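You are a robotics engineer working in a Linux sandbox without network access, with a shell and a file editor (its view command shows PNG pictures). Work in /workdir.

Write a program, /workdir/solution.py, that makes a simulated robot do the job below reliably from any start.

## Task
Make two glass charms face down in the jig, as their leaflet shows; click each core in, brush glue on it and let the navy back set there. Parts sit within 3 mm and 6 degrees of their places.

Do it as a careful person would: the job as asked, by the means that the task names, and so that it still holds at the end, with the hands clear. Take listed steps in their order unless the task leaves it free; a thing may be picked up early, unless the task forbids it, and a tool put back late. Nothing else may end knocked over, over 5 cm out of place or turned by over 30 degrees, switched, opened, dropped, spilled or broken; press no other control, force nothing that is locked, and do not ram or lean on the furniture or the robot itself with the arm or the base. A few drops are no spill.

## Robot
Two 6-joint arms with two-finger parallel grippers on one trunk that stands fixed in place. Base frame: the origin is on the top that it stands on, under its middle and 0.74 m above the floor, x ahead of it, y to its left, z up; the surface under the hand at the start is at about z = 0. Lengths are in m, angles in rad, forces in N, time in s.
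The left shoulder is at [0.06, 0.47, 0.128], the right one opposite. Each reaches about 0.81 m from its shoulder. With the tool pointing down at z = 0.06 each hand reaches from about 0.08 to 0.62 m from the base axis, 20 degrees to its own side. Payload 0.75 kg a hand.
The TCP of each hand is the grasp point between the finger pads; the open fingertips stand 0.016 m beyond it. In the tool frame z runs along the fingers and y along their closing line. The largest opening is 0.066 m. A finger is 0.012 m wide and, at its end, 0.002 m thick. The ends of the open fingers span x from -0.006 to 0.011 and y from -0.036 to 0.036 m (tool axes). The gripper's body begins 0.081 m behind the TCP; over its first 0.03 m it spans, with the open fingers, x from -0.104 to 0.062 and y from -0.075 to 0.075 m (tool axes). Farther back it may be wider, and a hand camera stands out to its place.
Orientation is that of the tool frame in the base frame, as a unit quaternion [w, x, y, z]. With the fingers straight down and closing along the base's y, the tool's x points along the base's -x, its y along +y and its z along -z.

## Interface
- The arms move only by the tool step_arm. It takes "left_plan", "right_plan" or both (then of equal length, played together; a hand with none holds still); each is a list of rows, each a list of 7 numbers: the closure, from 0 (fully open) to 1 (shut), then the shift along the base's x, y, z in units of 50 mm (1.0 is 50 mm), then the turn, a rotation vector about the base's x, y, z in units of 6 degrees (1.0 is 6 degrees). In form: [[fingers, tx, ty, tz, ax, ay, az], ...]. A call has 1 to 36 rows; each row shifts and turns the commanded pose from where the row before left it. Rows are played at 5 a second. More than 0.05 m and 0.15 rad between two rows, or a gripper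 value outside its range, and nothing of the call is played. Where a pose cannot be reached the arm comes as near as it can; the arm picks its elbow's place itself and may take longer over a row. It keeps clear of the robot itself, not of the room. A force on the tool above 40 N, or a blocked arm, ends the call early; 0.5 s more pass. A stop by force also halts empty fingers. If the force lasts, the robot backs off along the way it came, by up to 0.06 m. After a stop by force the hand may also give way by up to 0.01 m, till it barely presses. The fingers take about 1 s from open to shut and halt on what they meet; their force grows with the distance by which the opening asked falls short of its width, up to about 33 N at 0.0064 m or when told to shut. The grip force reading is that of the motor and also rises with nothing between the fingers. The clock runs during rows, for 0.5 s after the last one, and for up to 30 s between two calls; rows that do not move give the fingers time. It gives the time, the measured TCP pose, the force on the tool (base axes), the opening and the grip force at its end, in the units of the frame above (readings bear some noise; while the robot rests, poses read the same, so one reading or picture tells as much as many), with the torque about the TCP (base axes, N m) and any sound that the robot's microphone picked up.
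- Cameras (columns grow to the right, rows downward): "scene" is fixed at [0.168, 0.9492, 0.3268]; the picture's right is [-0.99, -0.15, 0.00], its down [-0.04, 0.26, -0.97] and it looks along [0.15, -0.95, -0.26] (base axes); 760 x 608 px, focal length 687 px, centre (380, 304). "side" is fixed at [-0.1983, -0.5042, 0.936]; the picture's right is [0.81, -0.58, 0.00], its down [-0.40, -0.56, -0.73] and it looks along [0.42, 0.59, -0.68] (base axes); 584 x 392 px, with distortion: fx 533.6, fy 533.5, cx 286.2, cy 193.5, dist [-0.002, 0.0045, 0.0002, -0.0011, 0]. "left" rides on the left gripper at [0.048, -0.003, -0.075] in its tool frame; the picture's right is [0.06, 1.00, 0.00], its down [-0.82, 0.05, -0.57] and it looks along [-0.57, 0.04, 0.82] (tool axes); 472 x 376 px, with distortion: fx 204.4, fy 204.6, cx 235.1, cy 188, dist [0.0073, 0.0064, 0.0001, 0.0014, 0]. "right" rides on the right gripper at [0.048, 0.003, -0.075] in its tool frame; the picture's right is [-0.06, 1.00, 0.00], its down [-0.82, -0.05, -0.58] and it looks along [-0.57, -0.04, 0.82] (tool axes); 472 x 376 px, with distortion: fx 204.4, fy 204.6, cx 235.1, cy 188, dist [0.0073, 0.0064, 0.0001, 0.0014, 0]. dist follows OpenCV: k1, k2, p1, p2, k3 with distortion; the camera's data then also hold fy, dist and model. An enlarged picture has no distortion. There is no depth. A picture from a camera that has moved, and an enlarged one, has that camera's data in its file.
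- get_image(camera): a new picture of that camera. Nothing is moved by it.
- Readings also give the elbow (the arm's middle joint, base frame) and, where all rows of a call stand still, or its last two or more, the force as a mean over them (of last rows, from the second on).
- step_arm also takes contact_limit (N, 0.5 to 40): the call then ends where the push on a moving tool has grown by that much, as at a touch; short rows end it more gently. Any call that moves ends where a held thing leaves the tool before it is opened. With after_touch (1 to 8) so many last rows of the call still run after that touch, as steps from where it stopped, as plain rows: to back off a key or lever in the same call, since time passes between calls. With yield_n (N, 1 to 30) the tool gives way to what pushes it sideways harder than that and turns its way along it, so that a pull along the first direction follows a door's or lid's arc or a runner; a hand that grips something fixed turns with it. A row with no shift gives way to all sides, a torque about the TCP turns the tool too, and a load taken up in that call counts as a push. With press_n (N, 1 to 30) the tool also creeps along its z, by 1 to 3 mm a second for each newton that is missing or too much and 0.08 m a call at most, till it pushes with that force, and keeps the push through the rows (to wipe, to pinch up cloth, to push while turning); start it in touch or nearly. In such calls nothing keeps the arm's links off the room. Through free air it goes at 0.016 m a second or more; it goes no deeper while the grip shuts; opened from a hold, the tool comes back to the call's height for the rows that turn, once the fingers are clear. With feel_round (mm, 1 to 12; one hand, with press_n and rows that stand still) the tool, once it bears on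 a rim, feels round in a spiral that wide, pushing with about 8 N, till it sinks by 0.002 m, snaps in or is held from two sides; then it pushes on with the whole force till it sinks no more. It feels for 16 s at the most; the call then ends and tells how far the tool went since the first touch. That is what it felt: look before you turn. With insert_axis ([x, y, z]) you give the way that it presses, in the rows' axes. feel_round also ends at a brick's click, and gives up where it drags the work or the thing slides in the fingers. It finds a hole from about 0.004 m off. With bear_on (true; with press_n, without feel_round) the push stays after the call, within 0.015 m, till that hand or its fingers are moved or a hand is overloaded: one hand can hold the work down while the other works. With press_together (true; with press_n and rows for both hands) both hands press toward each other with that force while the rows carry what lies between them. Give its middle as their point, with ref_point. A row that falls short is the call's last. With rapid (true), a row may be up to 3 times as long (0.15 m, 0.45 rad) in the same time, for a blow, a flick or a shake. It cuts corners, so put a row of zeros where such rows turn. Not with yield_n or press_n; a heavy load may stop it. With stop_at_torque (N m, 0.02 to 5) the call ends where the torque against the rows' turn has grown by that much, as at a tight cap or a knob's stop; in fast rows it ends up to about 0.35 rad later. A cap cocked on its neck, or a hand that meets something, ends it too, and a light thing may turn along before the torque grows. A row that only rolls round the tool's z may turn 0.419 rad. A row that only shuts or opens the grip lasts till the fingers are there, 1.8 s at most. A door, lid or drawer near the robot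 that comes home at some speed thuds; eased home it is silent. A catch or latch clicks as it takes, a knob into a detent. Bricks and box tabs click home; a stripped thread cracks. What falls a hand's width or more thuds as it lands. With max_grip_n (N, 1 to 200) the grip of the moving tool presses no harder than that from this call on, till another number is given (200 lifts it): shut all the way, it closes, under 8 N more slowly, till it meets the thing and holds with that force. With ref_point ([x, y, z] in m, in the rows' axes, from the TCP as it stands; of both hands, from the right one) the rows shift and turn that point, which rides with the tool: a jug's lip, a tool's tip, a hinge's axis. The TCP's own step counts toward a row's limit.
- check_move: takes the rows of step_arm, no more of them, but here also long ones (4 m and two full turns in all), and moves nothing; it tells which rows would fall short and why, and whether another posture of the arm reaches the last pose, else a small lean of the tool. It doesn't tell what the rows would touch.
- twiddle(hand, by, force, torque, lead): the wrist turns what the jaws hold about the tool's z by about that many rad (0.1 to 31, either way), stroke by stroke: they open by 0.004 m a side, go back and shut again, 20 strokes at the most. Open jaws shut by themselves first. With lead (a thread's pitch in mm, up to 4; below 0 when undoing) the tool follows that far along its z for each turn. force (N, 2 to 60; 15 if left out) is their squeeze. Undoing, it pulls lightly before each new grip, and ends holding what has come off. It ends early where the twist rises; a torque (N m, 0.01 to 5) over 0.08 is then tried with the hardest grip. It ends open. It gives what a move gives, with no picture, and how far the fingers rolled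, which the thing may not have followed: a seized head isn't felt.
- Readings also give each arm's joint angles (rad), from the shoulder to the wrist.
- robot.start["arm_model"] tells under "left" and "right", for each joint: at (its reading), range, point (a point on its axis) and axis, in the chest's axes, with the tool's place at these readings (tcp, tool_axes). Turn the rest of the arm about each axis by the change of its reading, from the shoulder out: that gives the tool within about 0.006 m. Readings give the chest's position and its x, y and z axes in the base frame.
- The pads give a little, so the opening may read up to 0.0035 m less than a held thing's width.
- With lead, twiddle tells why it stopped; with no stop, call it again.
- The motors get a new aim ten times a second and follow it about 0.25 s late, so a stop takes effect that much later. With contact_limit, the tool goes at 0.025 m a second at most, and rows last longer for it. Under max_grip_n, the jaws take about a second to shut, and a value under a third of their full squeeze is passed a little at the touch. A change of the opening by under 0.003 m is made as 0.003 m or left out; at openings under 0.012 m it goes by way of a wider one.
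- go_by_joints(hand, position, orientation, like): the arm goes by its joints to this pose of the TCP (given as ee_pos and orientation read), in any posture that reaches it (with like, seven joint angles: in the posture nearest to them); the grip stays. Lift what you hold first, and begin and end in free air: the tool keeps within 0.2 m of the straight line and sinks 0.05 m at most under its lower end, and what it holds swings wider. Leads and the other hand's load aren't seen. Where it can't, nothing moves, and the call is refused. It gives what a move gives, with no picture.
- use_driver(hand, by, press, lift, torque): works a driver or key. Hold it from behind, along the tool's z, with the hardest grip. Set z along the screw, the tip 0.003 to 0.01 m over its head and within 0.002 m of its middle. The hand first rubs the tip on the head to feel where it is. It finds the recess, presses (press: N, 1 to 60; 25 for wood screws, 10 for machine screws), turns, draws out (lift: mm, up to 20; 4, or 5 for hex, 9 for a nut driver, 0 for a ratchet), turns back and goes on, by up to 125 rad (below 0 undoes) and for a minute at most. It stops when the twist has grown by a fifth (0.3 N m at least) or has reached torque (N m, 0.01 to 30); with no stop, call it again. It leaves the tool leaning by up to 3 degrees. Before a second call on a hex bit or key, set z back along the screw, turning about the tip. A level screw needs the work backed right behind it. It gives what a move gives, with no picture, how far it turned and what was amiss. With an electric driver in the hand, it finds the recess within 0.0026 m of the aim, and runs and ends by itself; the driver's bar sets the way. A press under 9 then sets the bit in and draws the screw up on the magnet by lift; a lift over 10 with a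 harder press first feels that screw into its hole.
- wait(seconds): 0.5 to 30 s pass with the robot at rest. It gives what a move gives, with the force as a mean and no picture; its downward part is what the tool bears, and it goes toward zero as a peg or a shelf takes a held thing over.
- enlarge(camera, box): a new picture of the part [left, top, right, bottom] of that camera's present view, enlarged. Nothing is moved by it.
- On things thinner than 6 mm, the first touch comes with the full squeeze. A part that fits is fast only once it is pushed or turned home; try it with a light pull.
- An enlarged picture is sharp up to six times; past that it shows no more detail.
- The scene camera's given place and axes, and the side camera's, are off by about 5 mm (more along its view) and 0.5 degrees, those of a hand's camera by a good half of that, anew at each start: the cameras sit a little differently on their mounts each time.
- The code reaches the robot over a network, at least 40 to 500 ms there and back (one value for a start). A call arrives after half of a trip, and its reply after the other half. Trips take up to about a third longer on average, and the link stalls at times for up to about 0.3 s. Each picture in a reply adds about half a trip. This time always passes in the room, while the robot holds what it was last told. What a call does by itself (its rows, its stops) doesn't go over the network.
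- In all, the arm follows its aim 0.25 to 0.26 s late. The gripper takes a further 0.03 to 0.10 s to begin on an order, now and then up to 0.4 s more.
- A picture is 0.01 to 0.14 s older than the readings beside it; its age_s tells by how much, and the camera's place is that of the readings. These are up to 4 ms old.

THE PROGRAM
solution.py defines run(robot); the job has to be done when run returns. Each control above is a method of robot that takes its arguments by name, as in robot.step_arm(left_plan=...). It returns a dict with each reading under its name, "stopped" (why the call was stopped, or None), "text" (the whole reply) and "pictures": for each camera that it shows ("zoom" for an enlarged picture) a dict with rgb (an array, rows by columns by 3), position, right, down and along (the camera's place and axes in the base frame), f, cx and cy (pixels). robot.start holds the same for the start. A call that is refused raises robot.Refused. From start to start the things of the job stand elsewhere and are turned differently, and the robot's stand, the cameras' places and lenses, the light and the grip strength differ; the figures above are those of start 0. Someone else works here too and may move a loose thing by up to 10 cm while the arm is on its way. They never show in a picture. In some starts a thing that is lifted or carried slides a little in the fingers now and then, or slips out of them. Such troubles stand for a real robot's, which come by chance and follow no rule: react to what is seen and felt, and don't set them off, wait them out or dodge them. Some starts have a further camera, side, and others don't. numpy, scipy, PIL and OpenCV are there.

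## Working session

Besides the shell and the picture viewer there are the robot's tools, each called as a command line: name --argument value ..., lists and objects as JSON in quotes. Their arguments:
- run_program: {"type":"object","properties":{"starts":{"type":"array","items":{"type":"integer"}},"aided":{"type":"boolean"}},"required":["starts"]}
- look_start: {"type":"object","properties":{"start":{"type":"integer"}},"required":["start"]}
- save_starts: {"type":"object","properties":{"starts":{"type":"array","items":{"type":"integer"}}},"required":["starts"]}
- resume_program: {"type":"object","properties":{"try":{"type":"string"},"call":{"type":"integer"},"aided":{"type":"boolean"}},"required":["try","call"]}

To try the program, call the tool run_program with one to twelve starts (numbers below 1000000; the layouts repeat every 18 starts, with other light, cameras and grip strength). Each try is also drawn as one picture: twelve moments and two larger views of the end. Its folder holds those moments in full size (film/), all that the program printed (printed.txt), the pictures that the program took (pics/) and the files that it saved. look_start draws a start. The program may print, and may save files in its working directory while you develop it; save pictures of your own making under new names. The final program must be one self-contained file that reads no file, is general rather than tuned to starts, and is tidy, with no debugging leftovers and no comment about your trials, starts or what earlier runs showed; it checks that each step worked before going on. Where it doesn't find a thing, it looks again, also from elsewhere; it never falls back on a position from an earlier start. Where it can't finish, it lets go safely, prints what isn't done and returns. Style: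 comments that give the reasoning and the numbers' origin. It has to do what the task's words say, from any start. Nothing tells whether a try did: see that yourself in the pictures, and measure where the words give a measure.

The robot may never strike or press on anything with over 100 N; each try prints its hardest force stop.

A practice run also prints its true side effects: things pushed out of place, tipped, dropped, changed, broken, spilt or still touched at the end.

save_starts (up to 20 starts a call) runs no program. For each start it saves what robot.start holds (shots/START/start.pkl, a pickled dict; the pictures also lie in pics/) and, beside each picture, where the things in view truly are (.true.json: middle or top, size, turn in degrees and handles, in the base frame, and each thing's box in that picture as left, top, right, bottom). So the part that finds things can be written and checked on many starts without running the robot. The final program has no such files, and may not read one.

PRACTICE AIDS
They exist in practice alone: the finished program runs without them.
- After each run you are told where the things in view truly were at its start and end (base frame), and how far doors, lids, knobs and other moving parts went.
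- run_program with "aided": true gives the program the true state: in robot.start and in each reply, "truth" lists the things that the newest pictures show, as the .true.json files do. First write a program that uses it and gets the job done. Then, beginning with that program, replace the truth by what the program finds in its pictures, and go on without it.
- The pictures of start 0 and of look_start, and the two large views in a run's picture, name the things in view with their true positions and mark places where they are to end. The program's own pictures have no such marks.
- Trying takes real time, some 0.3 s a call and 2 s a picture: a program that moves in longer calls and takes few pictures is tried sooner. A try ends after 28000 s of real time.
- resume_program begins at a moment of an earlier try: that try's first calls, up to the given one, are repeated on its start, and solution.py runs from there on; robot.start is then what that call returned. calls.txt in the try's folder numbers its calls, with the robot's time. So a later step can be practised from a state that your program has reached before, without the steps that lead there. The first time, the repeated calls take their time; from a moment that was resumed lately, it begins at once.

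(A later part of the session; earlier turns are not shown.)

```bash
cd /workdir && cat src/20_shapes.py src/30_find.py
```

```text
# ---------------------------------------------------------------- shapes
# Lengths are measured from pictures of the things, in mm.

LIGHTER = np.ones(3)

# A finger's inner face in the tool frame, y counted outward from half the opening: a point
# 25 mm up its back, the two corners of its tip, and a point 25 mm up its front.
FINGER = np.array([[13.4, 13.0, -10.1], [8.6, -0.1, 14.9], [-1.35, -0.1, 15.05], [-10.25, 2.3, -9.95]]) * MM
FINGER_END = 1.8 * MM    # thickness of the tip
PAD_CORNER, PAD_WIDTH = np.array([9.3, 0, 15.8]) * MM, 11 * MM    # the corner on the camera's side
FINGERTIPS = PAD_CORNER - PAD_WIDTH / 2 * X                       # the middle of their ends

NEST_Y = 40 * MM         # the nests' middles along the jig
NEST_TOP = 20 * MM
BOARD_TOP = 8 * MM
BOARD_BORDER, TABLE_BORDER = 4.6 * MM, 6.6 * MM     # the wood round a board's mat and round the grey top


def finger_corners(side, gap):
    return (FINGER + Y * gap / 2) * [1, side, 1]


def grip_point(lean, height):
    """The middle of the pads at this height over their lowest corner, in the tool frame."""
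    back = min(height / max(np.sin(abs(lean)), 1e-6), PAD_WIDTH) / 2
    up = (height - back * np.sin(abs(lean))) / np.cos(lean)
    return PAD_CORNER - [back if lean >= 0 else PAD_WIDTH - back, 0, up]


def finger_points(gap):
    """Points on the fingers' last 25 mm, in the tool frame."""
    half = gap / 2 / MM
    rings = [(15.8, -1.7, 9.5, 2), (11, -3.5, 10, 4.2), (5, -5.5, 11, 7), (-10, -10.5, 13.5, 13)]
    return np.array([(x, side * (half + y), z) for z, front, back, thick in rings for side in (-1, 1)
                     for x in np.linspace(front, back, 4) for y in (0, thick)]) * MM


# The gripper's body (from the robot's description and pictures): the fingers' roots, the rail
# that they run on and, across that, the two camera brackets.
BODY_POINTS = np.array(
    [(x, y, -45) for x in (-20, 28) for y in np.linspace(-60, 60, 7)]
    + [(x, y, z) for x in np.linspace(-34, 36, 4) for y in np.linspace(-75, 75, 9) for z in (-81, -108, -135)]
    + [(x, y, -115) for x in (-20, 28) for y in (-105, 105)]
    + [(x, y, z) for x in (-115, -95, -75, -55, 50, 65) for y in (-32, 0, 32) for z in (-81, -108, -135)]) * MM


def finger_outline(gap):
    edges = []
    for side in (-1, 1):
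        back, near, far, front = finger_corners(side, gap)
        edges += [segment(near + side * FINGER_END * Y, back, X, LIGHTER, 16),
                  segment(near, far, -side * Y, LIGHTER, 12),
                  segment(far, front, -side * Y, LIGHTER, 16)]
    return sum(edges[1:], edges[0])


def jig_outline(eye, empty=True):
    """The jig's edges that turn away from the eye: there no wall or shadow lies beside them."""
    edges = []
    for side in (-1, 1):
        nest = Pose(p=side * NEST_Y * Y)
        rim = circle(29.8 * MM, 19.5 * MM, -LIGHTER, 90).placed(nest)
        edges.append(rim[rim.facing(eye) < -0.05])
        if empty:
            hole = circle(16.35 * MM, 20.4 * MM, LIGHTER, 60).placed(nest)
            edges.append(hole[hole.facing(eye) > 0.05])
    corners = np.array([[1, 1, 1], [-1, 1, 1], [-1, -1, 1], [1, -1, 1]]) * [39.9, 79.9, 11.0] * MM
    for a, b in zip(corners, np.roll(corners, -1, 0)):
        edge = segment(a, b, np.cross(unit(b - a), Z), [-0.1, 0.5, 0.8], 24)   # brown to grey
        passing = edge.points + (eye - edge.points) * (NEST_TOP - a[2]) / (eye[2] - a[2])
        clear = np.hypot(passing[:, 0], np.abs(passing[:, 1]) - NEST_Y) > 32 * MM
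        edges.append(edge[clear & (edge.facing(eye) < -0.03)])
    return sum(edges[1:], edges[0])


def board_outline(eye):
    """Where a board's green mat meets its wooden border."""
    corners = np.array([[1, 1, 1], [-1, 1, 1], [-1, -1, 1], [1, -1, 1]]) * [103, 65.3, 8] * MM
    edges = [segment(a, b, np.cross(unit(b - a), Z), [1, 0.6, 0.3], 20)
             for a, b in zip(corners, np.roll(corners, -1, 0))]
    return sum(edges[1:], edges[0])


def ledge_outline(border):
    """Where the redder border of a board or of the table begins, to both sides of a disc."""
    left, right = (segment(border * X + side * 22 * MM * Y, border * X + side * 42 * MM * Y, -X, [1, 0, -1], 20)
                   for side in (-1, 1))
    return lambda eye: left + right


BEZEL_RADIUS, BEZEL_HEIGHT, BEZEL_MOUTH, BEZEL_LIP = np.array([21.5, 7.8, 20.12, 17.2]) * MM
TAB_TOP = 7.3 * MM
PINS = 24.3 * MM * spokes(8)[1::2]     # around each nest; they leave a bezel 0.8 mm of play


def passing(points, eye, z):
    """How far from the z axis the lines of sight to these points cross the height z."""
    at = points + (eye - points) * (z - points[:, 2:]) / (eye[2] - points[:, 2:])
    return np.hypot(at[:, 0], at[:, 1])


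def rim_outline(eye):
    """Both edges of a bezel's top. Polished brass is bright or dark as the light falls."""
    return circle(BEZEL_RADIUS, BEZEL_HEIGHT, 0, 96) + circle(BEZEL_MOUTH, BEZEL_HEIGHT, 0, 96)


class Part:
    """A kind of round part. Its frame is in the middle of its wall's foot.

    `seat` is the frame's height over the nest when the part is in place, and `stand` its place
    on the left board; the right board is the mirror image. `to_brass` is the change of colour
    from its face to the bezel around it.
    """
    dome, contrast = 0.0, 0.2
    force = 4                 # a card buckles under a hard grip

    def __init__(self, name, radius, height, seat, stand=(0, 0, 0), to_brass=0):
        self.name, self.radius, self.height, self.seat = name, radius * MM, height * MM, seat * MM
        self.stand, self.face = np.array(stand) * MM, circle(self.radius, self.height, to_brass, 96)
        self.points = self.radius * spokes(24) + self.height * Z

    def place(self, side):
        return self.stand * [1, side, 1]

    def outline(self, eye):
        """The far half of the top edge and the near half of the foot."""
        top, foot = circle(self.radius, self.height, 0), circle(self.radius, 0, 0)
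        return top[top.facing(eye) < 0] + foot[foot.facing(eye) > 0]

    def in_bezel(self, pose):
        """Its outline in a bezel's frame, less what the bezel's wall hides."""
        face = self.face.placed(pose)
        return lambda eye: face[(face.points[:, 2] > BEZEL_HEIGHT)
                                | (passing(face.points, eye, BEZEL_HEIGHT) < BEZEL_MOUTH - 0.3 * MM)]


class Bezel(Part):
    """The brass ring. Its x axis runs along its tab."""
    force = 12

    def __init__(self):
        super().__init__("bezel", BEZEL_RADIUS / MM, BEZEL_HEIGHT / MM, 0)
        tab = np.array([(27, 0), (33, -5), (33, 5), (38, -4), (38, 4), (40.5, 0)]) * MM
        self.points = np.vstack([self.points, np.c_[tab, [TAB_TOP] * len(tab)]])

    def outline(self, eye):
        foot, lip = circle(BEZEL_RADIUS, 0, 0), circle(BEZEL_LIP, 1.2 * MM, 0)
        return (rim_outline(eye) + foot[passing(foot.points, eye, BEZEL_HEIGHT) > BEZEL_RADIUS + 0.5 * MM]
                + lip[passing(lip.points, eye, BEZEL_HEIGHT) < BEZEL_MOUTH - 0.5 * MM])


class Glass(Part):
    """Clear but for a pale ring at its rim; its dome hangs under its frame."""
    dome, contrast = 5 * MM, 0.06

    def __init__(self):
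        super().__init__("glass", 19, 2, 1.3, (-75, 35, 19))
        # Against the brass the ring looks 0.2 mm wider than it does in the open.
        self.face = (circle(19.2 * MM, self.height, (0.1, -0.2, -1), 96)
                     + circle(18.1 * MM, self.height, (0, 0.4, 1), 96))

    def outline(self, eye):
        return super().outline(eye) + circle(17.9 * MM, self.height, 0)


class Back(Part):
    """Its sharpest edge is where the navy print ends, just inside the pale cut edge."""

    def __init__(self):
        super().__init__("back", 19, 1, 8, (77, -35, 18))
        self.face = circle(18.75 * MM, self.height, LIGHTER, 96)

    def outline(self, eye):
        return self.face


BEZEL, GLASS, BACK = Bezel(), Glass(), Back()
PICTURE = Part("picture", 19, 1, 3.5, (5, -35, 18), (-0.3, -0.6, -1))
CORE = Part("core", 18.9, 3, 6, (5, 35, 18), (-1, -1, -0.6))      # it sinks by 1 mm when it clicks
DISCS = [GLASS, PICTURE, CORE, BACK]
CARDS = [PICTURE, BACK]     # each has a plain face and a printed one

# The brush and its holder share a frame while it stands there: on the table under their middle.
BRUSH_ON_BOARD = Pose(p=np.array([71, -35, 0]) * MM)
SAMPLE_ON_BOARD = Pose(p=np.array([70, 35, 0]) * MM)     # a finished charm, at the same place on the left
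SAMPLE_PICTURE = 14 * MM     # the height of its picture, which lies like one on a stand turned over about y
BRUSH_GRIP = 70 * MM
BRUSH_RADIUS, BRUSH_TIP, BRUSH_TOP, HOLDER_RADIUS, HOLDER_TOP = np.array([8, 14, 122, 17, 44]) * MM


def flanks(eye, low, high):
    """The two straight edges of an upright cylinder or cone; its ends are (radius, height)."""
    angle, half = np.arctan2(eye[1], eye[0]), np.arccos(low[0] / np.hypot(eye[0], eye[1]))
    left, right = (segment(low[0] * out + low[1] * Z, high[0] * out + high[1] * Z, out, 0, 24)
                   for out in (turn(Z * (angle + half)) @ X, turn(Z * (angle - half)) @ X))
    return left + right


def band(eye, radius, z, change):
    """The near half of a ring at which an upright cylinder changes colour, going up."""
    ring = circle(radius, z, change, 48)
    ring = ring[ring.facing(eye) > 0.3]
    return Outline(ring.points, ring.along, Z, change)


def holder_outline(eye):
    foot, top = circle(HOLDER_RADIUS, 8 * MM, [-0.2, 1, 0.8]), circle(HOLDER_RADIUS, HOLDER_TOP, 0)
    sight = unit((top.points - eye)[:, :2])
    beside_brush = np.abs(sight[:, 0] * eye[1] - sight[:, 1] * eye[0]) > BRUSH_RADIUS + 1.5 * MM
    return (foot[foot.facing(eye) > 0] + top[beside_brush | (top.facing(eye) > 0)]
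            + flanks(eye, (HOLDER_RADIUS, 8 * MM), (HOLDER_RADIUS, HOLDER_TOP)))


def standing_brush_outline(eye):
    """The blue handle with its pale label."""
    return (flanks(eye, (8.1 * MM, HOLDER_TOP), (8.1 * MM, BRUSH_TOP))
            + band(eye, 8.15 * MM, 62.1 * MM, [1, 0.6, 0.3]))


def held_brush_outline(eye):
    """Below the fingers: the label's end, the blue handle, the golden ferrule and the grey bristles."""
    bristles, ferrule, neck, shoulder, label = np.array(
        [[3.35, 18.2], [3.45, 25.1], [4.5, 38.1], [7.95, 41.5], [8.05, 62.1]]) * MM
    return (flanks(eye, bristles, ferrule) + flanks(eye, ferrule, neck) + flanks(eye, shoulder, label)
            + band(eye, *ferrule, [0.2, 0, -1]) + band(eye, *neck, [-1, -0.3, 0.7]) + band(eye, *label, [1, 0.6, 0.3]))


# ---------------------------------------------------------------- finding things

# Tones (see `tones`) against the grey table's.
GREY, BROWN, CORK, GREEN = (0, 0, 0), (-0.5, 0.25, 0.15), (0, 0.25, 0.4), (-0.4, -0.2, 0.15)
WHITE, WOOD, BEECH, BRASS = (0.6, 0, 0), (0.1, 0.15, 0.3), (0.1, 0.25, 0.45), (-0.4, 0.2, 0.5)
DISC_TONES = {GLASS: (-0.35, 0, 0.15), PICTURE: WHITE, CORE: (0.45, 0.07, 0.27), BACK: (-0.15, 0, -0.03)}
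# And those of the top layer in a bezel, against the nest's cork.
TONES_IN_BEZEL = {GLASS: (-0.25, -0.18, -0.4), PICTURE: (0.7, -0.24, -0.41), CORE: (0.6, -0.18, -0.21),
                  BACK: (-0.2, -0.24, -0.49)}


def tones(rgb):
    """Log brightness, redness and yellowness: light and colour cast only add to these."""
    r, g, b = np.moveaxis(np.log(np.asarray(rgb, np.float32) + 8), -1, 0)
    return np.stack([(r + g + b) / 3, r - g, g - b], -1)


class Map:
    """What the views show of the level plane at height z, seen from straight above."""

    def __init__(self, views, z, low, high, step):
        self.low, self.step = np.array(low[:2], float), step
        xs, ys = (np.arange(a, b, step) for a, b in zip(low[:2], high[:2]))
        self.points = np.stack(np.meshgrid(xs, ys, [z], indexing="ij"), -1)[:, :, 0]
        total, weights = 0, 0
        for view in views:
            camera = view.camera
            uv, ray = view.pixels(camera, self.points), camera.p - self.points
            free = view.free(uv) & (ray @ camera.R[:, 2] < 0)
            if not free.any():
                continue
            seen = tones(view.sample(uv))
            # Near and steep views show the plane best.
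            weight = free * (ray[..., 2] ** 3 / (ray ** 2).sum(-1) ** 2) ** 4
            seen[..., 0] -= np.median(seen[free][:, 0])   # each picture has its own exposure
            total, weights = total + seen * weight[..., None], weights + weight
        weights = weights + np.zeros(self.points.shape[:2])
        self.seen = weights > 0
        self.tones = (total / np.maximum(weights, 1e-30)[..., None] + np.zeros(3)).astype(np.float32)
        if self.seen.any():
            self.tones[~self.seen] = np.median(self.tones[self.seen], 0)

    def match(self, drawing, radius, yaws, where=True):
        """The pose at which a drawing fits best, and their correlation there."""
        half = int(radius / self.step) + 1
        line = np.arange(-half, half + 1) * self.step
        grid = np.stack(np.meshgrid(line, line, [0], indexing="ij"), -1)[:, :, 0]
        # Shadows change the brightness, so the colours count more.
        weights = np.float32([0.4, 1, 1])
        image = cv2.copyMakeBorder(self.tones * weights, *[half] * 4, cv2.BORDER_REPLICATE)
        best = (None, -np.inf)
        for yaw in yaws:
            local = grid @ turn(Z * yaw) / MM
            drawn = np.full(grid.shape, np.nan, np.float32)
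            for area, tone in drawing(local[..., 0], local[..., 1]):
                drawn[area] = tone
            mask = np.isfinite(drawn[..., 0]).astype(np.float32)
            drawn = np.nan_to_num(drawn - np.nanmean(drawn, (0, 1))) * weights
            sums = cv2.filter2D(np.dstack([image, (image ** 2).sum(-1)]), -1, mask)
            # A small floor under the variance keeps blank stretches from matching by chance.
            variance = sums[..., 3] - (sums[..., :3] ** 2).sum(-1) / mask.sum() + 0.002 * mask.sum()
            product = sum(cv2.filter2D(image[..., c], -1, drawn[..., c]) for c in range(3))
            score = (product / np.sqrt(variance * (drawn ** 2).sum()))[half:-half, half:-half]
            score = np.where(where & self.seen, score, -1)
            at = np.unravel_index(score.argmax(), score.shape)
            if score[at] > best[1]:
                best = (flat(*self.points[at][:2], 0, yaw), score[at])
        return best

    def rings(self, radius):
        """For each place, the share of a disc's outline around it along which an edge runs."""
        slopes = np.gradient(self.tones * np.float32([0.6, 1, 1]), self.step / MM, axis=(0, 1))
        # Squared as complex numbers, slopes that rise and fall across the same line are alike.
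        edges = ((slopes[0] + 1j * slopes[1]) ** 2).sum(-1)
        edges *= cv2.erode(self.seen.astype(np.uint8), np.ones((3, 3))) / (np.abs(edges) + 0.03 ** 2)
        half = int((1.1 * radius + 2 * MM) / self.step)
        line = np.arange(-half, half + 1) * self.step
        best = 0
        # A disc that leans looks squashed or drawn out; that hides a little doubt, so it scores less.
        for squash, angle in [(1, 0), *product((0.78, 0.89, 1.08), np.arange(0, 180, 22.5) * DEG)]:
            around = (line[:, None] + 1j * line) * np.exp(-1j * angle)
            ring = np.exp(-0.5 * ((np.hypot(around.real / squash, around.imag) - radius) / (0.7 * MM)) ** 2)
            across = np.arctan2(around.imag, around.real / squash ** 2) + angle
            kernel = ring * np.exp(2j * across) / ring.sum()
            score = sum(cv2.filter2D(part(edges).astype(np.float32), -1, part(kernel).astype(np.float32),
                                     borderType=cv2.BORDER_CONSTANT) for part in (np.real, np.imag))
            best = np.maximum(best, score - 0.3 * abs(1 - squash))
        return best


def jig_drawing(x, y):
    nest = np.hypot(x, np.abs(y) - NEST_Y / MM)
    return [((np.abs(x) < 50) & (np.abs(y) < 80), GREY), ((np.abs(x) < 40) & (np.abs(y) < 80), BROWN),
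            ((nest > 16.5) & (nest < 30), CORK)]


def board_drawing(side, lying):
    """A board (side 1: the left one) with those of its discs that still lie on it."""
    def drawing(x, y):
        areas = [((np.abs(x) < 113) & (np.abs(y) < 76), GREY), ((np.abs(x) < 107.5) & (np.abs(y) < 70), WOOD),
                 ((np.abs(x) < 102) & (np.abs(y) < 64.5), GREEN),
                 (np.hypot(x - 74, y - side * 38) < 30, np.nan)]      # the sample, or the brush
        for disc, tone in DISC_TONES.items():
            place = disc.place(side) / MM
            away = np.hypot(x - place[0], y - place[1])
            areas += [(away < 24, np.nan)] + [(away < 17, tone)] * (disc in lying)
        return areas
    return drawing


def bezel_drawing(x, y):
    away = np.hypot(x, y)
    return [(away < 28, GREY), ((away > 17.25) & (away < 21.5), BRASS)]


def leaflet_drawing(x, y):
    """The foot of the leaflet, which is 0.42 m wide and leans away."""
    return [((np.abs(x) < 16) & (np.abs(y) < 200), GREY), ((x > 0) & (x < 16) & (np.abs(y) < 200), WHITE)]


def table_edge_drawing(x, y):
    """The top and its border, to both sides of where a disc may lie."""
    beside = (np.abs(y) > 25) & (np.abs(y) < 55) & (x > 2)
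    return [(beside & (x < 22), GREY), (beside & (x < TABLE_BORDER / MM), BEECH)]


def tones_at(view, points):
    """The tones at these points, and which of them the view shows."""
    uv = view.pixels(view.camera, points)
    return tones(view.sample(uv.reshape(-1, uv.shape[-2], 2))).reshape(points.shape), view.free(uv)


def likeliest_turn(pose, score, within):
    """The pose turned by the degree that scores best within so many either way, and that score."""
    score = np.where(np.abs((np.arange(360) + 180) % 360 - 180) <= within, score, -1)
    return pose @ Pose(turn(Z * score.argmax() * DEG)), score.max()


def find_tab(views, bezel, within):
    """The bezel's pose with x along its dark brown tab, and how clearly the tab stands out."""
    # Points down the middle of the stem and the head, and how far beside them the tab ends.
    reach, half = np.array([[23.5, 26, 28.5, 31, 34, 35, 38], [4, 4.5, 5, 5, 7, 7.5, 6.5]]) * MM
    local = np.stack([np.stack([reach, k * half + j * MM, 0 * reach + TAB_TOP], 1)
                      for k, j in ((-1, 0), (0, -1), (0, 1), (1, 0))])
    points = np.stack([bezel @ Pose(turn(Z * a * DEG)) @ local for a in range(360)])
    total, count = 0, 0
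    for view in views:
        seen, free = tones_at(view, points)
        # The table and the jig are lighter than the tab, and the mat is greener.
        pale, free = seen @ [1, -1.5, 0], free.all(1)
        # It differs from both sides; the edge of a shadow or a board differs from one only.
        contrast = np.minimum(pale[:, 0], pale[:, 3]) - pale[:, 1:3].mean(1)
        total, count = total + (contrast.clip(0, 0.6) * free).sum(1), count + free.sum(1)
    return likeliest_turn(bezel, gaussian_filter1d(total / np.maximum(count, 4), 2, mode="wrap"), within)


def read_print(view, disc, pose):
    """The light and dark of a back's flowers or a core's grain, on rings about its middle."""
    seen, free = tones_at(view, pose @ (np.arange(5, 17.1, 0.5)[:, None, None] * MM * spokes(360) + disc.height * Z))
    # Shadows and glare change slowly, along the rings as well as across them.
    rings = seen[..., 0] - gaussian_filter1d(seen[..., 0], 12, mode="wrap")
    rings = gaussian_filter1d(rings * free, 1.5, mode="wrap")
    rings -= gaussian_filter1d(rings, 5, axis=0, mode="nearest")
    return rings / (np.linalg.norm(rings) + 1e-9)


def find_print(view, disc, pose, known, within):
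    """The disc's pose turned so that its print matches a known one, and their correlation."""
    score = np.fft.irfft((np.fft.rfft(read_print(view, disc, pose)) * np.fft.rfft(known).conj()).sum(0))
    return likeliest_turn(pose, score, within)


def find_likeness(view, model, face):
    """How far a print is turned against the one that another view shows on a face, and their correlation.

    The first view's camera is reckoned in the frame of its print, which may be 40 mm off.
    """
    def detail(seen):
        return seen - cv2.GaussianBlur(seen, (0, 0), 4)     # a broad patch of colour would fit at any turn

    def drawing(x, y):
        middle = np.hypot(x, y) < 14
        return [(middle, detail(tones_at(model, face @ (np.stack([x, y, 0 * x], -1) * MM))[0])[middle])]

    plan = Map([view], 0, (-0.06, -0.06), (0.06, 0.06), 0.8 * MM)
    plan.tones = detail(plan.tones)
    found, correlation = plan.match(drawing, 0.016, np.arange(0, 360, 1.5) * DEG)
    return found.yaw, correlation


def face_tones(fit, radii):
    """The tones on rings about a fitted disc's middle."""
    return tones_at(fit.views[0], fit.pose @ (np.array(radii)[:, None, None] * MM * spokes(90) + 2 * MM * Z))[0]


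def is_printed(fit):
    """From one point of a ring to the next, a print changes by over 0.1 and plain card by under 0.04."""
    return np.abs(np.diff(face_tones(fit, [12, 14, 16])[..., 0])).mean() > 0.065


def has_hub(fit):
    """A core's inked face is white in the middle and golden around that; the other is brown all over."""
    middle, around = np.median(face_tones(fit, [3, 15])[..., 2], axis=1)
    return around - middle > 0.2


def fit_in_bezel(view, disc, bezel):
    """A disc's pose in or on a bezel, or None if it isn't there."""
    seat = Pose(p=disc.seat * Z)
    fit = Fit([view], disc.in_bezel(seat), bezel, spread(0.6 + (disc is BACK), 0, 0))
    note("fits", fit)  # dev
    pose, support, seated = fit.pose @ seat, fit.support, fit.support
    # Up to 6 mm off the middle it hangs with one edge on the rim; farther off it lies level across that.
    rise = max(BEZEL_HEIGHT + disc.dome / 3 - disc.seat, 0)
    rests = [(off, disc.seat + lift * rise, slope * rise / disc.radius, spread(doubt, 0.3, 0))
             for off, lift, slope, doubt in ((1.8, 0.5, 0.5, 0.4), (4, 0.8, 0.8, 1), (7.5, 1, 0, 1.3), (14, 1, 0, 2.5))]
    if disc is GLASS:
        # Its dome lies in the bezel's hole like a ball in a socket, so it can stay at any slant.
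        rests += [(slant / 10, 5 * MM, slant * DEG, spread(0.6, 0.3, 2, 8)) for slant in range(14, 57, 7)]
    for off, height, slant, doubt in rests:
        for high in spokes(12 if support < 0.9 or off < 2 else 0):
            hung = Pose(turn(np.cross(high, Z) * slant), height * Z + off * MM * high)
            fit = Fit([view], disc.in_bezel(hung), bezel, doubt)
            on_rim = (bezel.inverse() @ fit.pose @ hung).p @ high > BEZEL_MOUTH - disc.radius
            if on_rim and fit.support > max(support, seated + 0.05):
                pose, support = fit.pose @ hung, fit.support
    print("   in bezel", round(seated, 2), round(support, 2))  # dev
    # The discs and the bezel's rings are all of a size, so it takes the colour to tell one from what is under it.
    radii = np.array([18.65] if disc is GLASS else [6, 9, 12])
    face, cork = (np.median(seen[free], 0) for seen, free in (
        tones_at(view, pose @ (radii[:, None, None] * MM * spokes(60) + disc.height * Z)),
        tones_at(view, bezel @ (np.array([25, 27])[:, None, None] * MM * spokes(60)))))
    if disc is GLASS:
        # Its pale ring is bluer than the cork by 0.35; bare brass is yellower by 0.25.
        there = face[2] < cork[2] - 0.1
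    else:
        own, under = (np.linalg.norm((face - cork - TONES_IN_BEZEL[d]) * [0.3, 1, 1])
                      for d in (disc, DISCS[DISCS.index(disc) - 1]))
        there = own < under
    return pose if there and support > 0.6 else None


def fit_resting(views, part, place):
    """The best fit of a part near a place, be it level or leaning on something."""
    # The table, a board, the jig's base, and its nests or a pedestal.
    levels = np.array([0, 8, 12, 19]) * MM
    guesses = [flat(*place[:2], level + part.dome * (level < 19 * MM)) for level in levels]
    guesses += [Pose(turn(axis * tilt), (*place[:2], level + part.radius * np.sin(tilt) + part.dome / 3))
                for tilt in (13 * DEG, 26 * DEG) for level in levels[:3] for axis in spokes(8)]
    best = None
    for guess in guesses:
        fit = Fit(views, part.outline, guess, spread(3, 1.5, 2.5))
        if best is None or fit.support > best.support:
            best = fit
        if best.support > 0.88:
            break
    return Fit(views, part.outline, best.pose, spread(1, 1.5, 2))
```

```bash
cd /workdir && cat src/40_arm.py src/50_room.py
```

```text
# ---------------------------------------------------------------- the arm

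class Trouble(Exception):
    """Something went otherwise than planned."""


class Dropped(Trouble):
    """The held thing has left the fingers."""


class Lost(Trouble):
    """A trouble that trying again won't mend."""


class Missing(Trouble):
    """A thing isn't where it was last seen."""


def read_pose(reply, hand):
    return Pose(Rotation.from_quat(np.roll(reply[hand + "_orientation"], -1)).as_matrix(),
                reply[hand + "_ee_pos"])


class Arm:
    """The left arm. The poses that go in and out are true ones, not the motors' readings."""
    OPEN = 66 * MM
    GRID = 0.1 * MM      # the commanded position is kept to this step, so rows are whole steps

    def __init__(self, robot):
        self.robot, self.model, self.closure = robot, Model(robot.start), 0.0
        self.chain, self.snaps = self.model.chain, 0
        # What each joint loses when it turns round (rad); a first figure that each lift corrects.
        self.slack = np.array([0, 27, 15, 0, 7, 0]) * 1e-3
        self.take(robot.start)

    def take(self, reply):
        self.reply, self.gap = reply, reply["left_finger_gap"]
        self.snaps += "snap" in str(reply.get("heard"))
        self.q = self.chain.refined(read_pose(reply, "left"),
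                                    np.array(reply["left_joint angles"])[self.chain.used])

    @property
    def hand(self):
        return self.model.hand(self.q)

    def outward(self, point):
        """The heading from the shoulder to a point."""
        away = point - self.chain.points[0]
        return np.arctan2(away[1], away[0])

    def angles(self, goal, elbow=0.55):
        """The readings that belong to a pose with the elbow up, or None if it is out of reach.

        A nearly straight elbow or wrist can't set the hand finely and makes the force reading wild.
        """
        heading = self.outward(goal.p)
        roll = np.arctan2(-goal.R[0, 1], goal.R[1, 1]) - heading
        q = self.chain.inverse(self.model.foot.inverse() @ goal, [-heading, 0.2, 1.5, 0, 1.4, wrap(roll)])
        if q is None:
            return None
        q = wrap(q - self.model.offsets)
        in_range = (q > self.chain.low + 0.08).all() and (q < self.chain.high - 0.08).all()
        return q if in_range and q[2] > elbow and q[4] > 0.25 else None

    def play(self, poses, turning=True, **options):
        """Rows that lead from the first of these commanded poses through the others."""
        places = np.round(np.array([pose.p - poses[0].p for pose in poses]) / self.GRID) * self.GRID
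        rows = [[self.closure, *(shift / (50 * MM)), *(turning * turn_between(a.R, b.R) / (6 * DEG))]
                for shift, a, b in zip(np.diff(places, axis=0), poses, poses[1:])]
        for first in range(0, len(rows), 36):
            try:
                self.take(self.robot.step_arm(left_plan=np.array(rows[first:first + 36]).tolist(), **options))
            except self.robot.Refused as refusal:
                raise Trouble(f"a move was refused: {refusal}")
            if "left the tool" in (self.reply["stopped"] or ""):
                raise Dropped("the held thing has left the fingers")
            if "meet the robot's body" in self.reply["text"]:
                raise Trouble("the arm would meet the robot's body")
            if self.reply["stopped"]:
                return False
        return True

    def shift(self, *legs, **options):
        """Moves without turning; each leg is a shift and the number of rows for it."""
        steps = [np.zeros(3)] + [np.asarray(by) / rows for by, rows in legs for _ in range(rows)]
        return self.play([Pose(p=p) for p in np.cumsum(steps, 0)], False, **options)

    def follow(self, way):
        """Goes through these joint angles, in rows of some 35 mm and 0.125 rad at most."""
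        poses = [self.chain.forward(way[0])]
        for a, b in zip(way, way[1:]):
            fine = [self.chain.forward(q) for q in np.linspace(a, b, 9)]
            rows = 8 * max(max(np.linalg.norm(v.p - u.p) / 0.035, np.linalg.norm(turn_between(u.R, v.R)) / 0.125)
                           for u, v in zip(fine, fine[1:]))
            poses += [self.chain.forward(q) for q in np.linspace(a, b, int(rows) + 2)[1:]]
        if not self.play(poses):
            raise Trouble("the arm was stopped on its way: " + str(self.reply["stopped"]))
        if np.linalg.norm(self.chain.forward(self.q).p - poses[-1].p) > 0.05:
            raise Trouble("the arm fell short")

    def open(self, gap=OPEN, rows=3):
        self.closure = 1 - gap / self.OPEN
        self.shift((np.zeros(3), rows))

    def shut(self, force):
        self.closure = 1.0
        self.shift((np.zeros(3), 1), max_grip_n=force)

    def look(self, point=None, width=None):
        """A picture: the whole of it, or so wide a stretch around a point."""
        if point is None:
            reply = self.robot.get_image(camera="left")
        else:
            box = box_around(self.robot.start["pictures"]["left"], self.model.camera(self.q), point, width)
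            reply = self.robot.enlarge(camera="left", box=box)
        return View(next(iter(reply["pictures"].values())), self.model, self.q, self.gap)

    def come_down(self, by):
        """Shifts by this much, ending in a slow, slanted descent.

        The joints stick anywhere within some millimetres of their command. Coming from the
        same side each time, with every joint still moving, they stop within about 0.4 mm.
        """
        sideways = unit(np.cross(Z, self.hand.p - self.chain.points[0]))
        run_up = 20 * MM * Z + 7 * MM * sideways
        last = 3 * MM * unit(run_up)
        if not self.shift((by + run_up, 2), (last - run_up, 3), (-last, 12), (np.zeros(3), 3)):
            raise Trouble("the hand met something: " + str(self.reply["stopped"]))

    def settle(self, point, place, within):
        """Brings a point of the hand down to a place, as often as it takes; returns the last miss."""
        # The first descent can end 5 mm low, so it stops well above.
        self.come_down(place + 7 * MM * Z - self.hand @ point)
        free = self.reply["left_contact_force"][2]
        for attempt in range(15):
            # Later misses are mostly scatter, so they are only partly made up for.
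            self.come_down((place - self.hand @ point) * (1 if attempt < 2 else 0.6))
            miss = place - self.hand @ point
            if np.linalg.norm(miss / within) < min(1.1 + 0.1 * attempt, 1.6):
                return miss
            # In free air this reading scatters by 2 N.
            if miss[2] < -1.5 * MM and self.reply["left_contact_force"][2] > free + 7:
                raise Trouble("the hand rests on something")
        raise Trouble("the hand doesn't come to rest at its place")

    def depart(self, by):
        """Goes straight by this much after a descent.

        Left alone, the wrist would start before the stickier shoulder and elbow and drag the
        fingertips 5 mm off the line. So each joint that turns round first takes up its slack,
        the shoulder with a little to spare: by itself it lifts nearly straight.
        Returns what each joint has lost.
        """
        start, q = self.chain.forward(self.q), self.q
        way = [q]
        for share in np.linspace(0, 1, 2 + int(np.linalg.norm(by) / (6 * MM)))[1:]:
            step = self.chain.inverse(start.shifted(share * by), way[-1])
            if step is None:
                break
            way.append(step)
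        sense = np.sign(way[-1] - q)
        falling = np.sign(self.chain.inverse(start.shifted(-MM * Z), q) - q)
        slack = sense * (sense != falling) * (self.slack + [0, 0.004, 0, 0, 0, 0])
        way = [q, q + slack / 2] + [step + slack for step in way]
        if not self.play([self.chain.forward(step) for step in way]):
            raise Trouble("the hand was held back: " + str(self.reply["stopped"]))
        return (way[-1] - self.q) * sense

    def rise(self, by):
        self.slack += 0.3 * (np.clip(self.depart(by * Z), self.slack / 2, self.slack * 1.5) - self.slack)


# ---------------------------------------------------------------- knowing the room

# Places and leans of the tool from which the hand camera sees the whole work top.
SURVEY = [(0.28, 0.08, 0.24, 0), (0.17, 0.10, 0.25, 0), (0.19, 0.30, 0.25, 0),
          (0.30, 0.36, 0.25, 0), (0.39, 0.33, 0.25, 10), (0.35, 0.10, 0.25, 15)]
TOP_LOW, TOP_HIGH = (0.02, -0.24), (0.62, 0.62)
# Looks at the jig: headings and leans that turn each wrist joint over a wide range, and distances
# from which it fills the picture. The close ones come last, when the errors are roughly known.
JIG_LOOKS = [(0, -15, 0.21), (-90, -20, 0.21), (-140, 5, 0.21), (-170, -20, 0.19), (-100, 10, 0.21),
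             (-45, -25, 0.19), (5, 10, 0.21), (50, -20, 0.19), (90, 0, 0.19), (20, -5, 0.16),
             (-50, 10, 0.18), (-70, -5, 0.15)]
# Places over the boards and the jig at which a disc is held up to the scene camera.
SHOWING_PLACES = np.array([(x, y, 0.13) for x in (0.2, 0.27) for y in (0.1, 0.25, 0.38, 0.45)])


class Block:
    """Something standing on the table: a rectangle with a rounded border, up to a height."""

    def __init__(self, pose, half, radius, top):
        self.back, self.half, self.radius, self.top = pose.inverse(), np.array(half) * MM, radius * MM, top * MM

    def distance(self, points):
        local = self.back @ points
        beside = np.linalg.norm((np.abs(local[..., :2]) - self.half).clip(0), axis=-1) - self.radius
        return np.maximum(beside, local[..., 2] - self.top)


class Slope:
    """The leaflets, which stand in a row and lean back by 32 degrees."""

    def __init__(self, foot):
        self.foot, self.out = foot.p, foot.R @ [-np.cos(32 * DEG), 0, np.sin(32 * DEG)]

    def distance(self, points):
        return (points - self.foot) @ self.out


def clearance(obstacles, points):
    return min(obstacle.distance(points).min() for obstacle in obstacles)


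class Routes:
    """The easiest ways for a disc that is slid over a top, from its place to all others."""
    STEP = 3 * MM
    HALF_WIDTH = 0.32     # of this job's part of the table; the things of other jobs lie beyond

    def __init__(self, start, radius, firm, yielding):
        line = np.arange(-0.2, 0.62, self.STEP)
        self.points = np.stack(np.meshgrid(line, line, [start[2]], indexing="ij"), -1)[:, :, 0]

        def room(obstacles, height):
            free = np.min([obstacle.distance(self.points + height * Z) for obstacle in obstacles], 0) > 0
            return (distance_transform_edt(free) - distance_transform_edt(~free)) * self.STEP

        # It keeps on its top and off what is firm; where it must, it shoves aside what yields.
        # The gripper's body likes to keep away from what is tall.
        off_top = (room(firm, -2 * MM) > -8 * MM) | (np.abs(self.points[..., 1] - 0.18) > self.HALF_WIDTH)
        cost = (1 + 1e4 * ((room(firm, 2 * MM) < radius) | off_top)
                + ((radius + 10 * MM - room(firm + yielding, 2 * MM)).clip(0) / (3 * MM)) ** 2
                + ((0.15 - room(firm + yielding, 0.11)).clip(0) / 0.03) ** 2)
        self.total = np.full(cost.shape, np.inf)
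        self.total[self.cell(start)] = 0
        for _ in range(sum(cost.shape)):
            self.total = np.minimum(self.total, cv2.erode(self.total, None) + cost)

    def cell(self, place):
        return tuple(np.round((place - self.points[0, 0])[:2] / self.STEP).astype(int))

    def effort(self, end):
        return self.total[self.cell(end)]

    def way(self, end):
        """Places some 15 mm apart, the last one being the end."""
        cells = [self.cell(end)]
        while self.total[cells[-1]] > 0:
            i, j = cells[-1]
            cells.append(min(((i + a, j + b) for a in (0, -1, 1) for b in (0, -1, 1)), key=lambda c: self.total[c]))
        smooth = gaussian_filter1d(self.points[tuple(np.transpose(cells))], 2, axis=0, mode="nearest")
        return np.vstack([smooth[4:-2:4][::-1], end])


class Calibration:
    """Learns the arm's errors, and where the jig and the boards lie, from their edges in pictures."""

    def __init__(self, model):
        self.model, self.x = model, np.zeros(len(Model.SPREAD))
        self.first, self.edges, self.fingers = [], [], []

    def add_thing(self, guess):
        self.first.append(guess)
        self.x = np.r_[self.x, 0, 0, 0]
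        return len(self.first) - 1

    def pose(self, thing, x=None):
        along, across, yaw = (self.x if x is None else x)[len(Model.SPREAD):].reshape(-1, 3)[thing]
        return self.first[thing].nudged(np.array([along, across, 0, 0, 0, yaw]))

    def misfit(self, x):
        self.model.set(x)
        # The arm's own scatter blurs the things' edges, but not the fingers'.
        return np.concatenate([m.misfit(self.pose(thing, x).inverse() @ m.view.camera) / 3
                               for thing, m in self.edges] + [m.misfit(self.model.mount) for m in self.fingers])

    def adjust(self, softness, rounds=3):
        """Fits all edges so far; returns their median misfit."""
        sigma = np.r_[Model.SPREAD, [0.03, 0.03, 0.1] * len(self.first)]
        self.x = least_squares(self.misfit, sigma, softness, self.x, rounds)
        return np.median(np.abs(self.misfit(self.x)))

    def add_view(self, thing, view, outline, guess, doubt):
        fit = Fit([view], outline, guess, doubt)
        if fit.support > 0.6:
            self.edges.append((thing, fit.matches[0]))
        return fit.support > 0.6

    def add_fingers(self, view):
        for reach in (16, 8, 4, 2.5):
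            self.fingers = [Matches(view, self.model.mount, finger_outline(view.gap), reach, masked=False)]
            self.adjust(reach / 4, 2)
```

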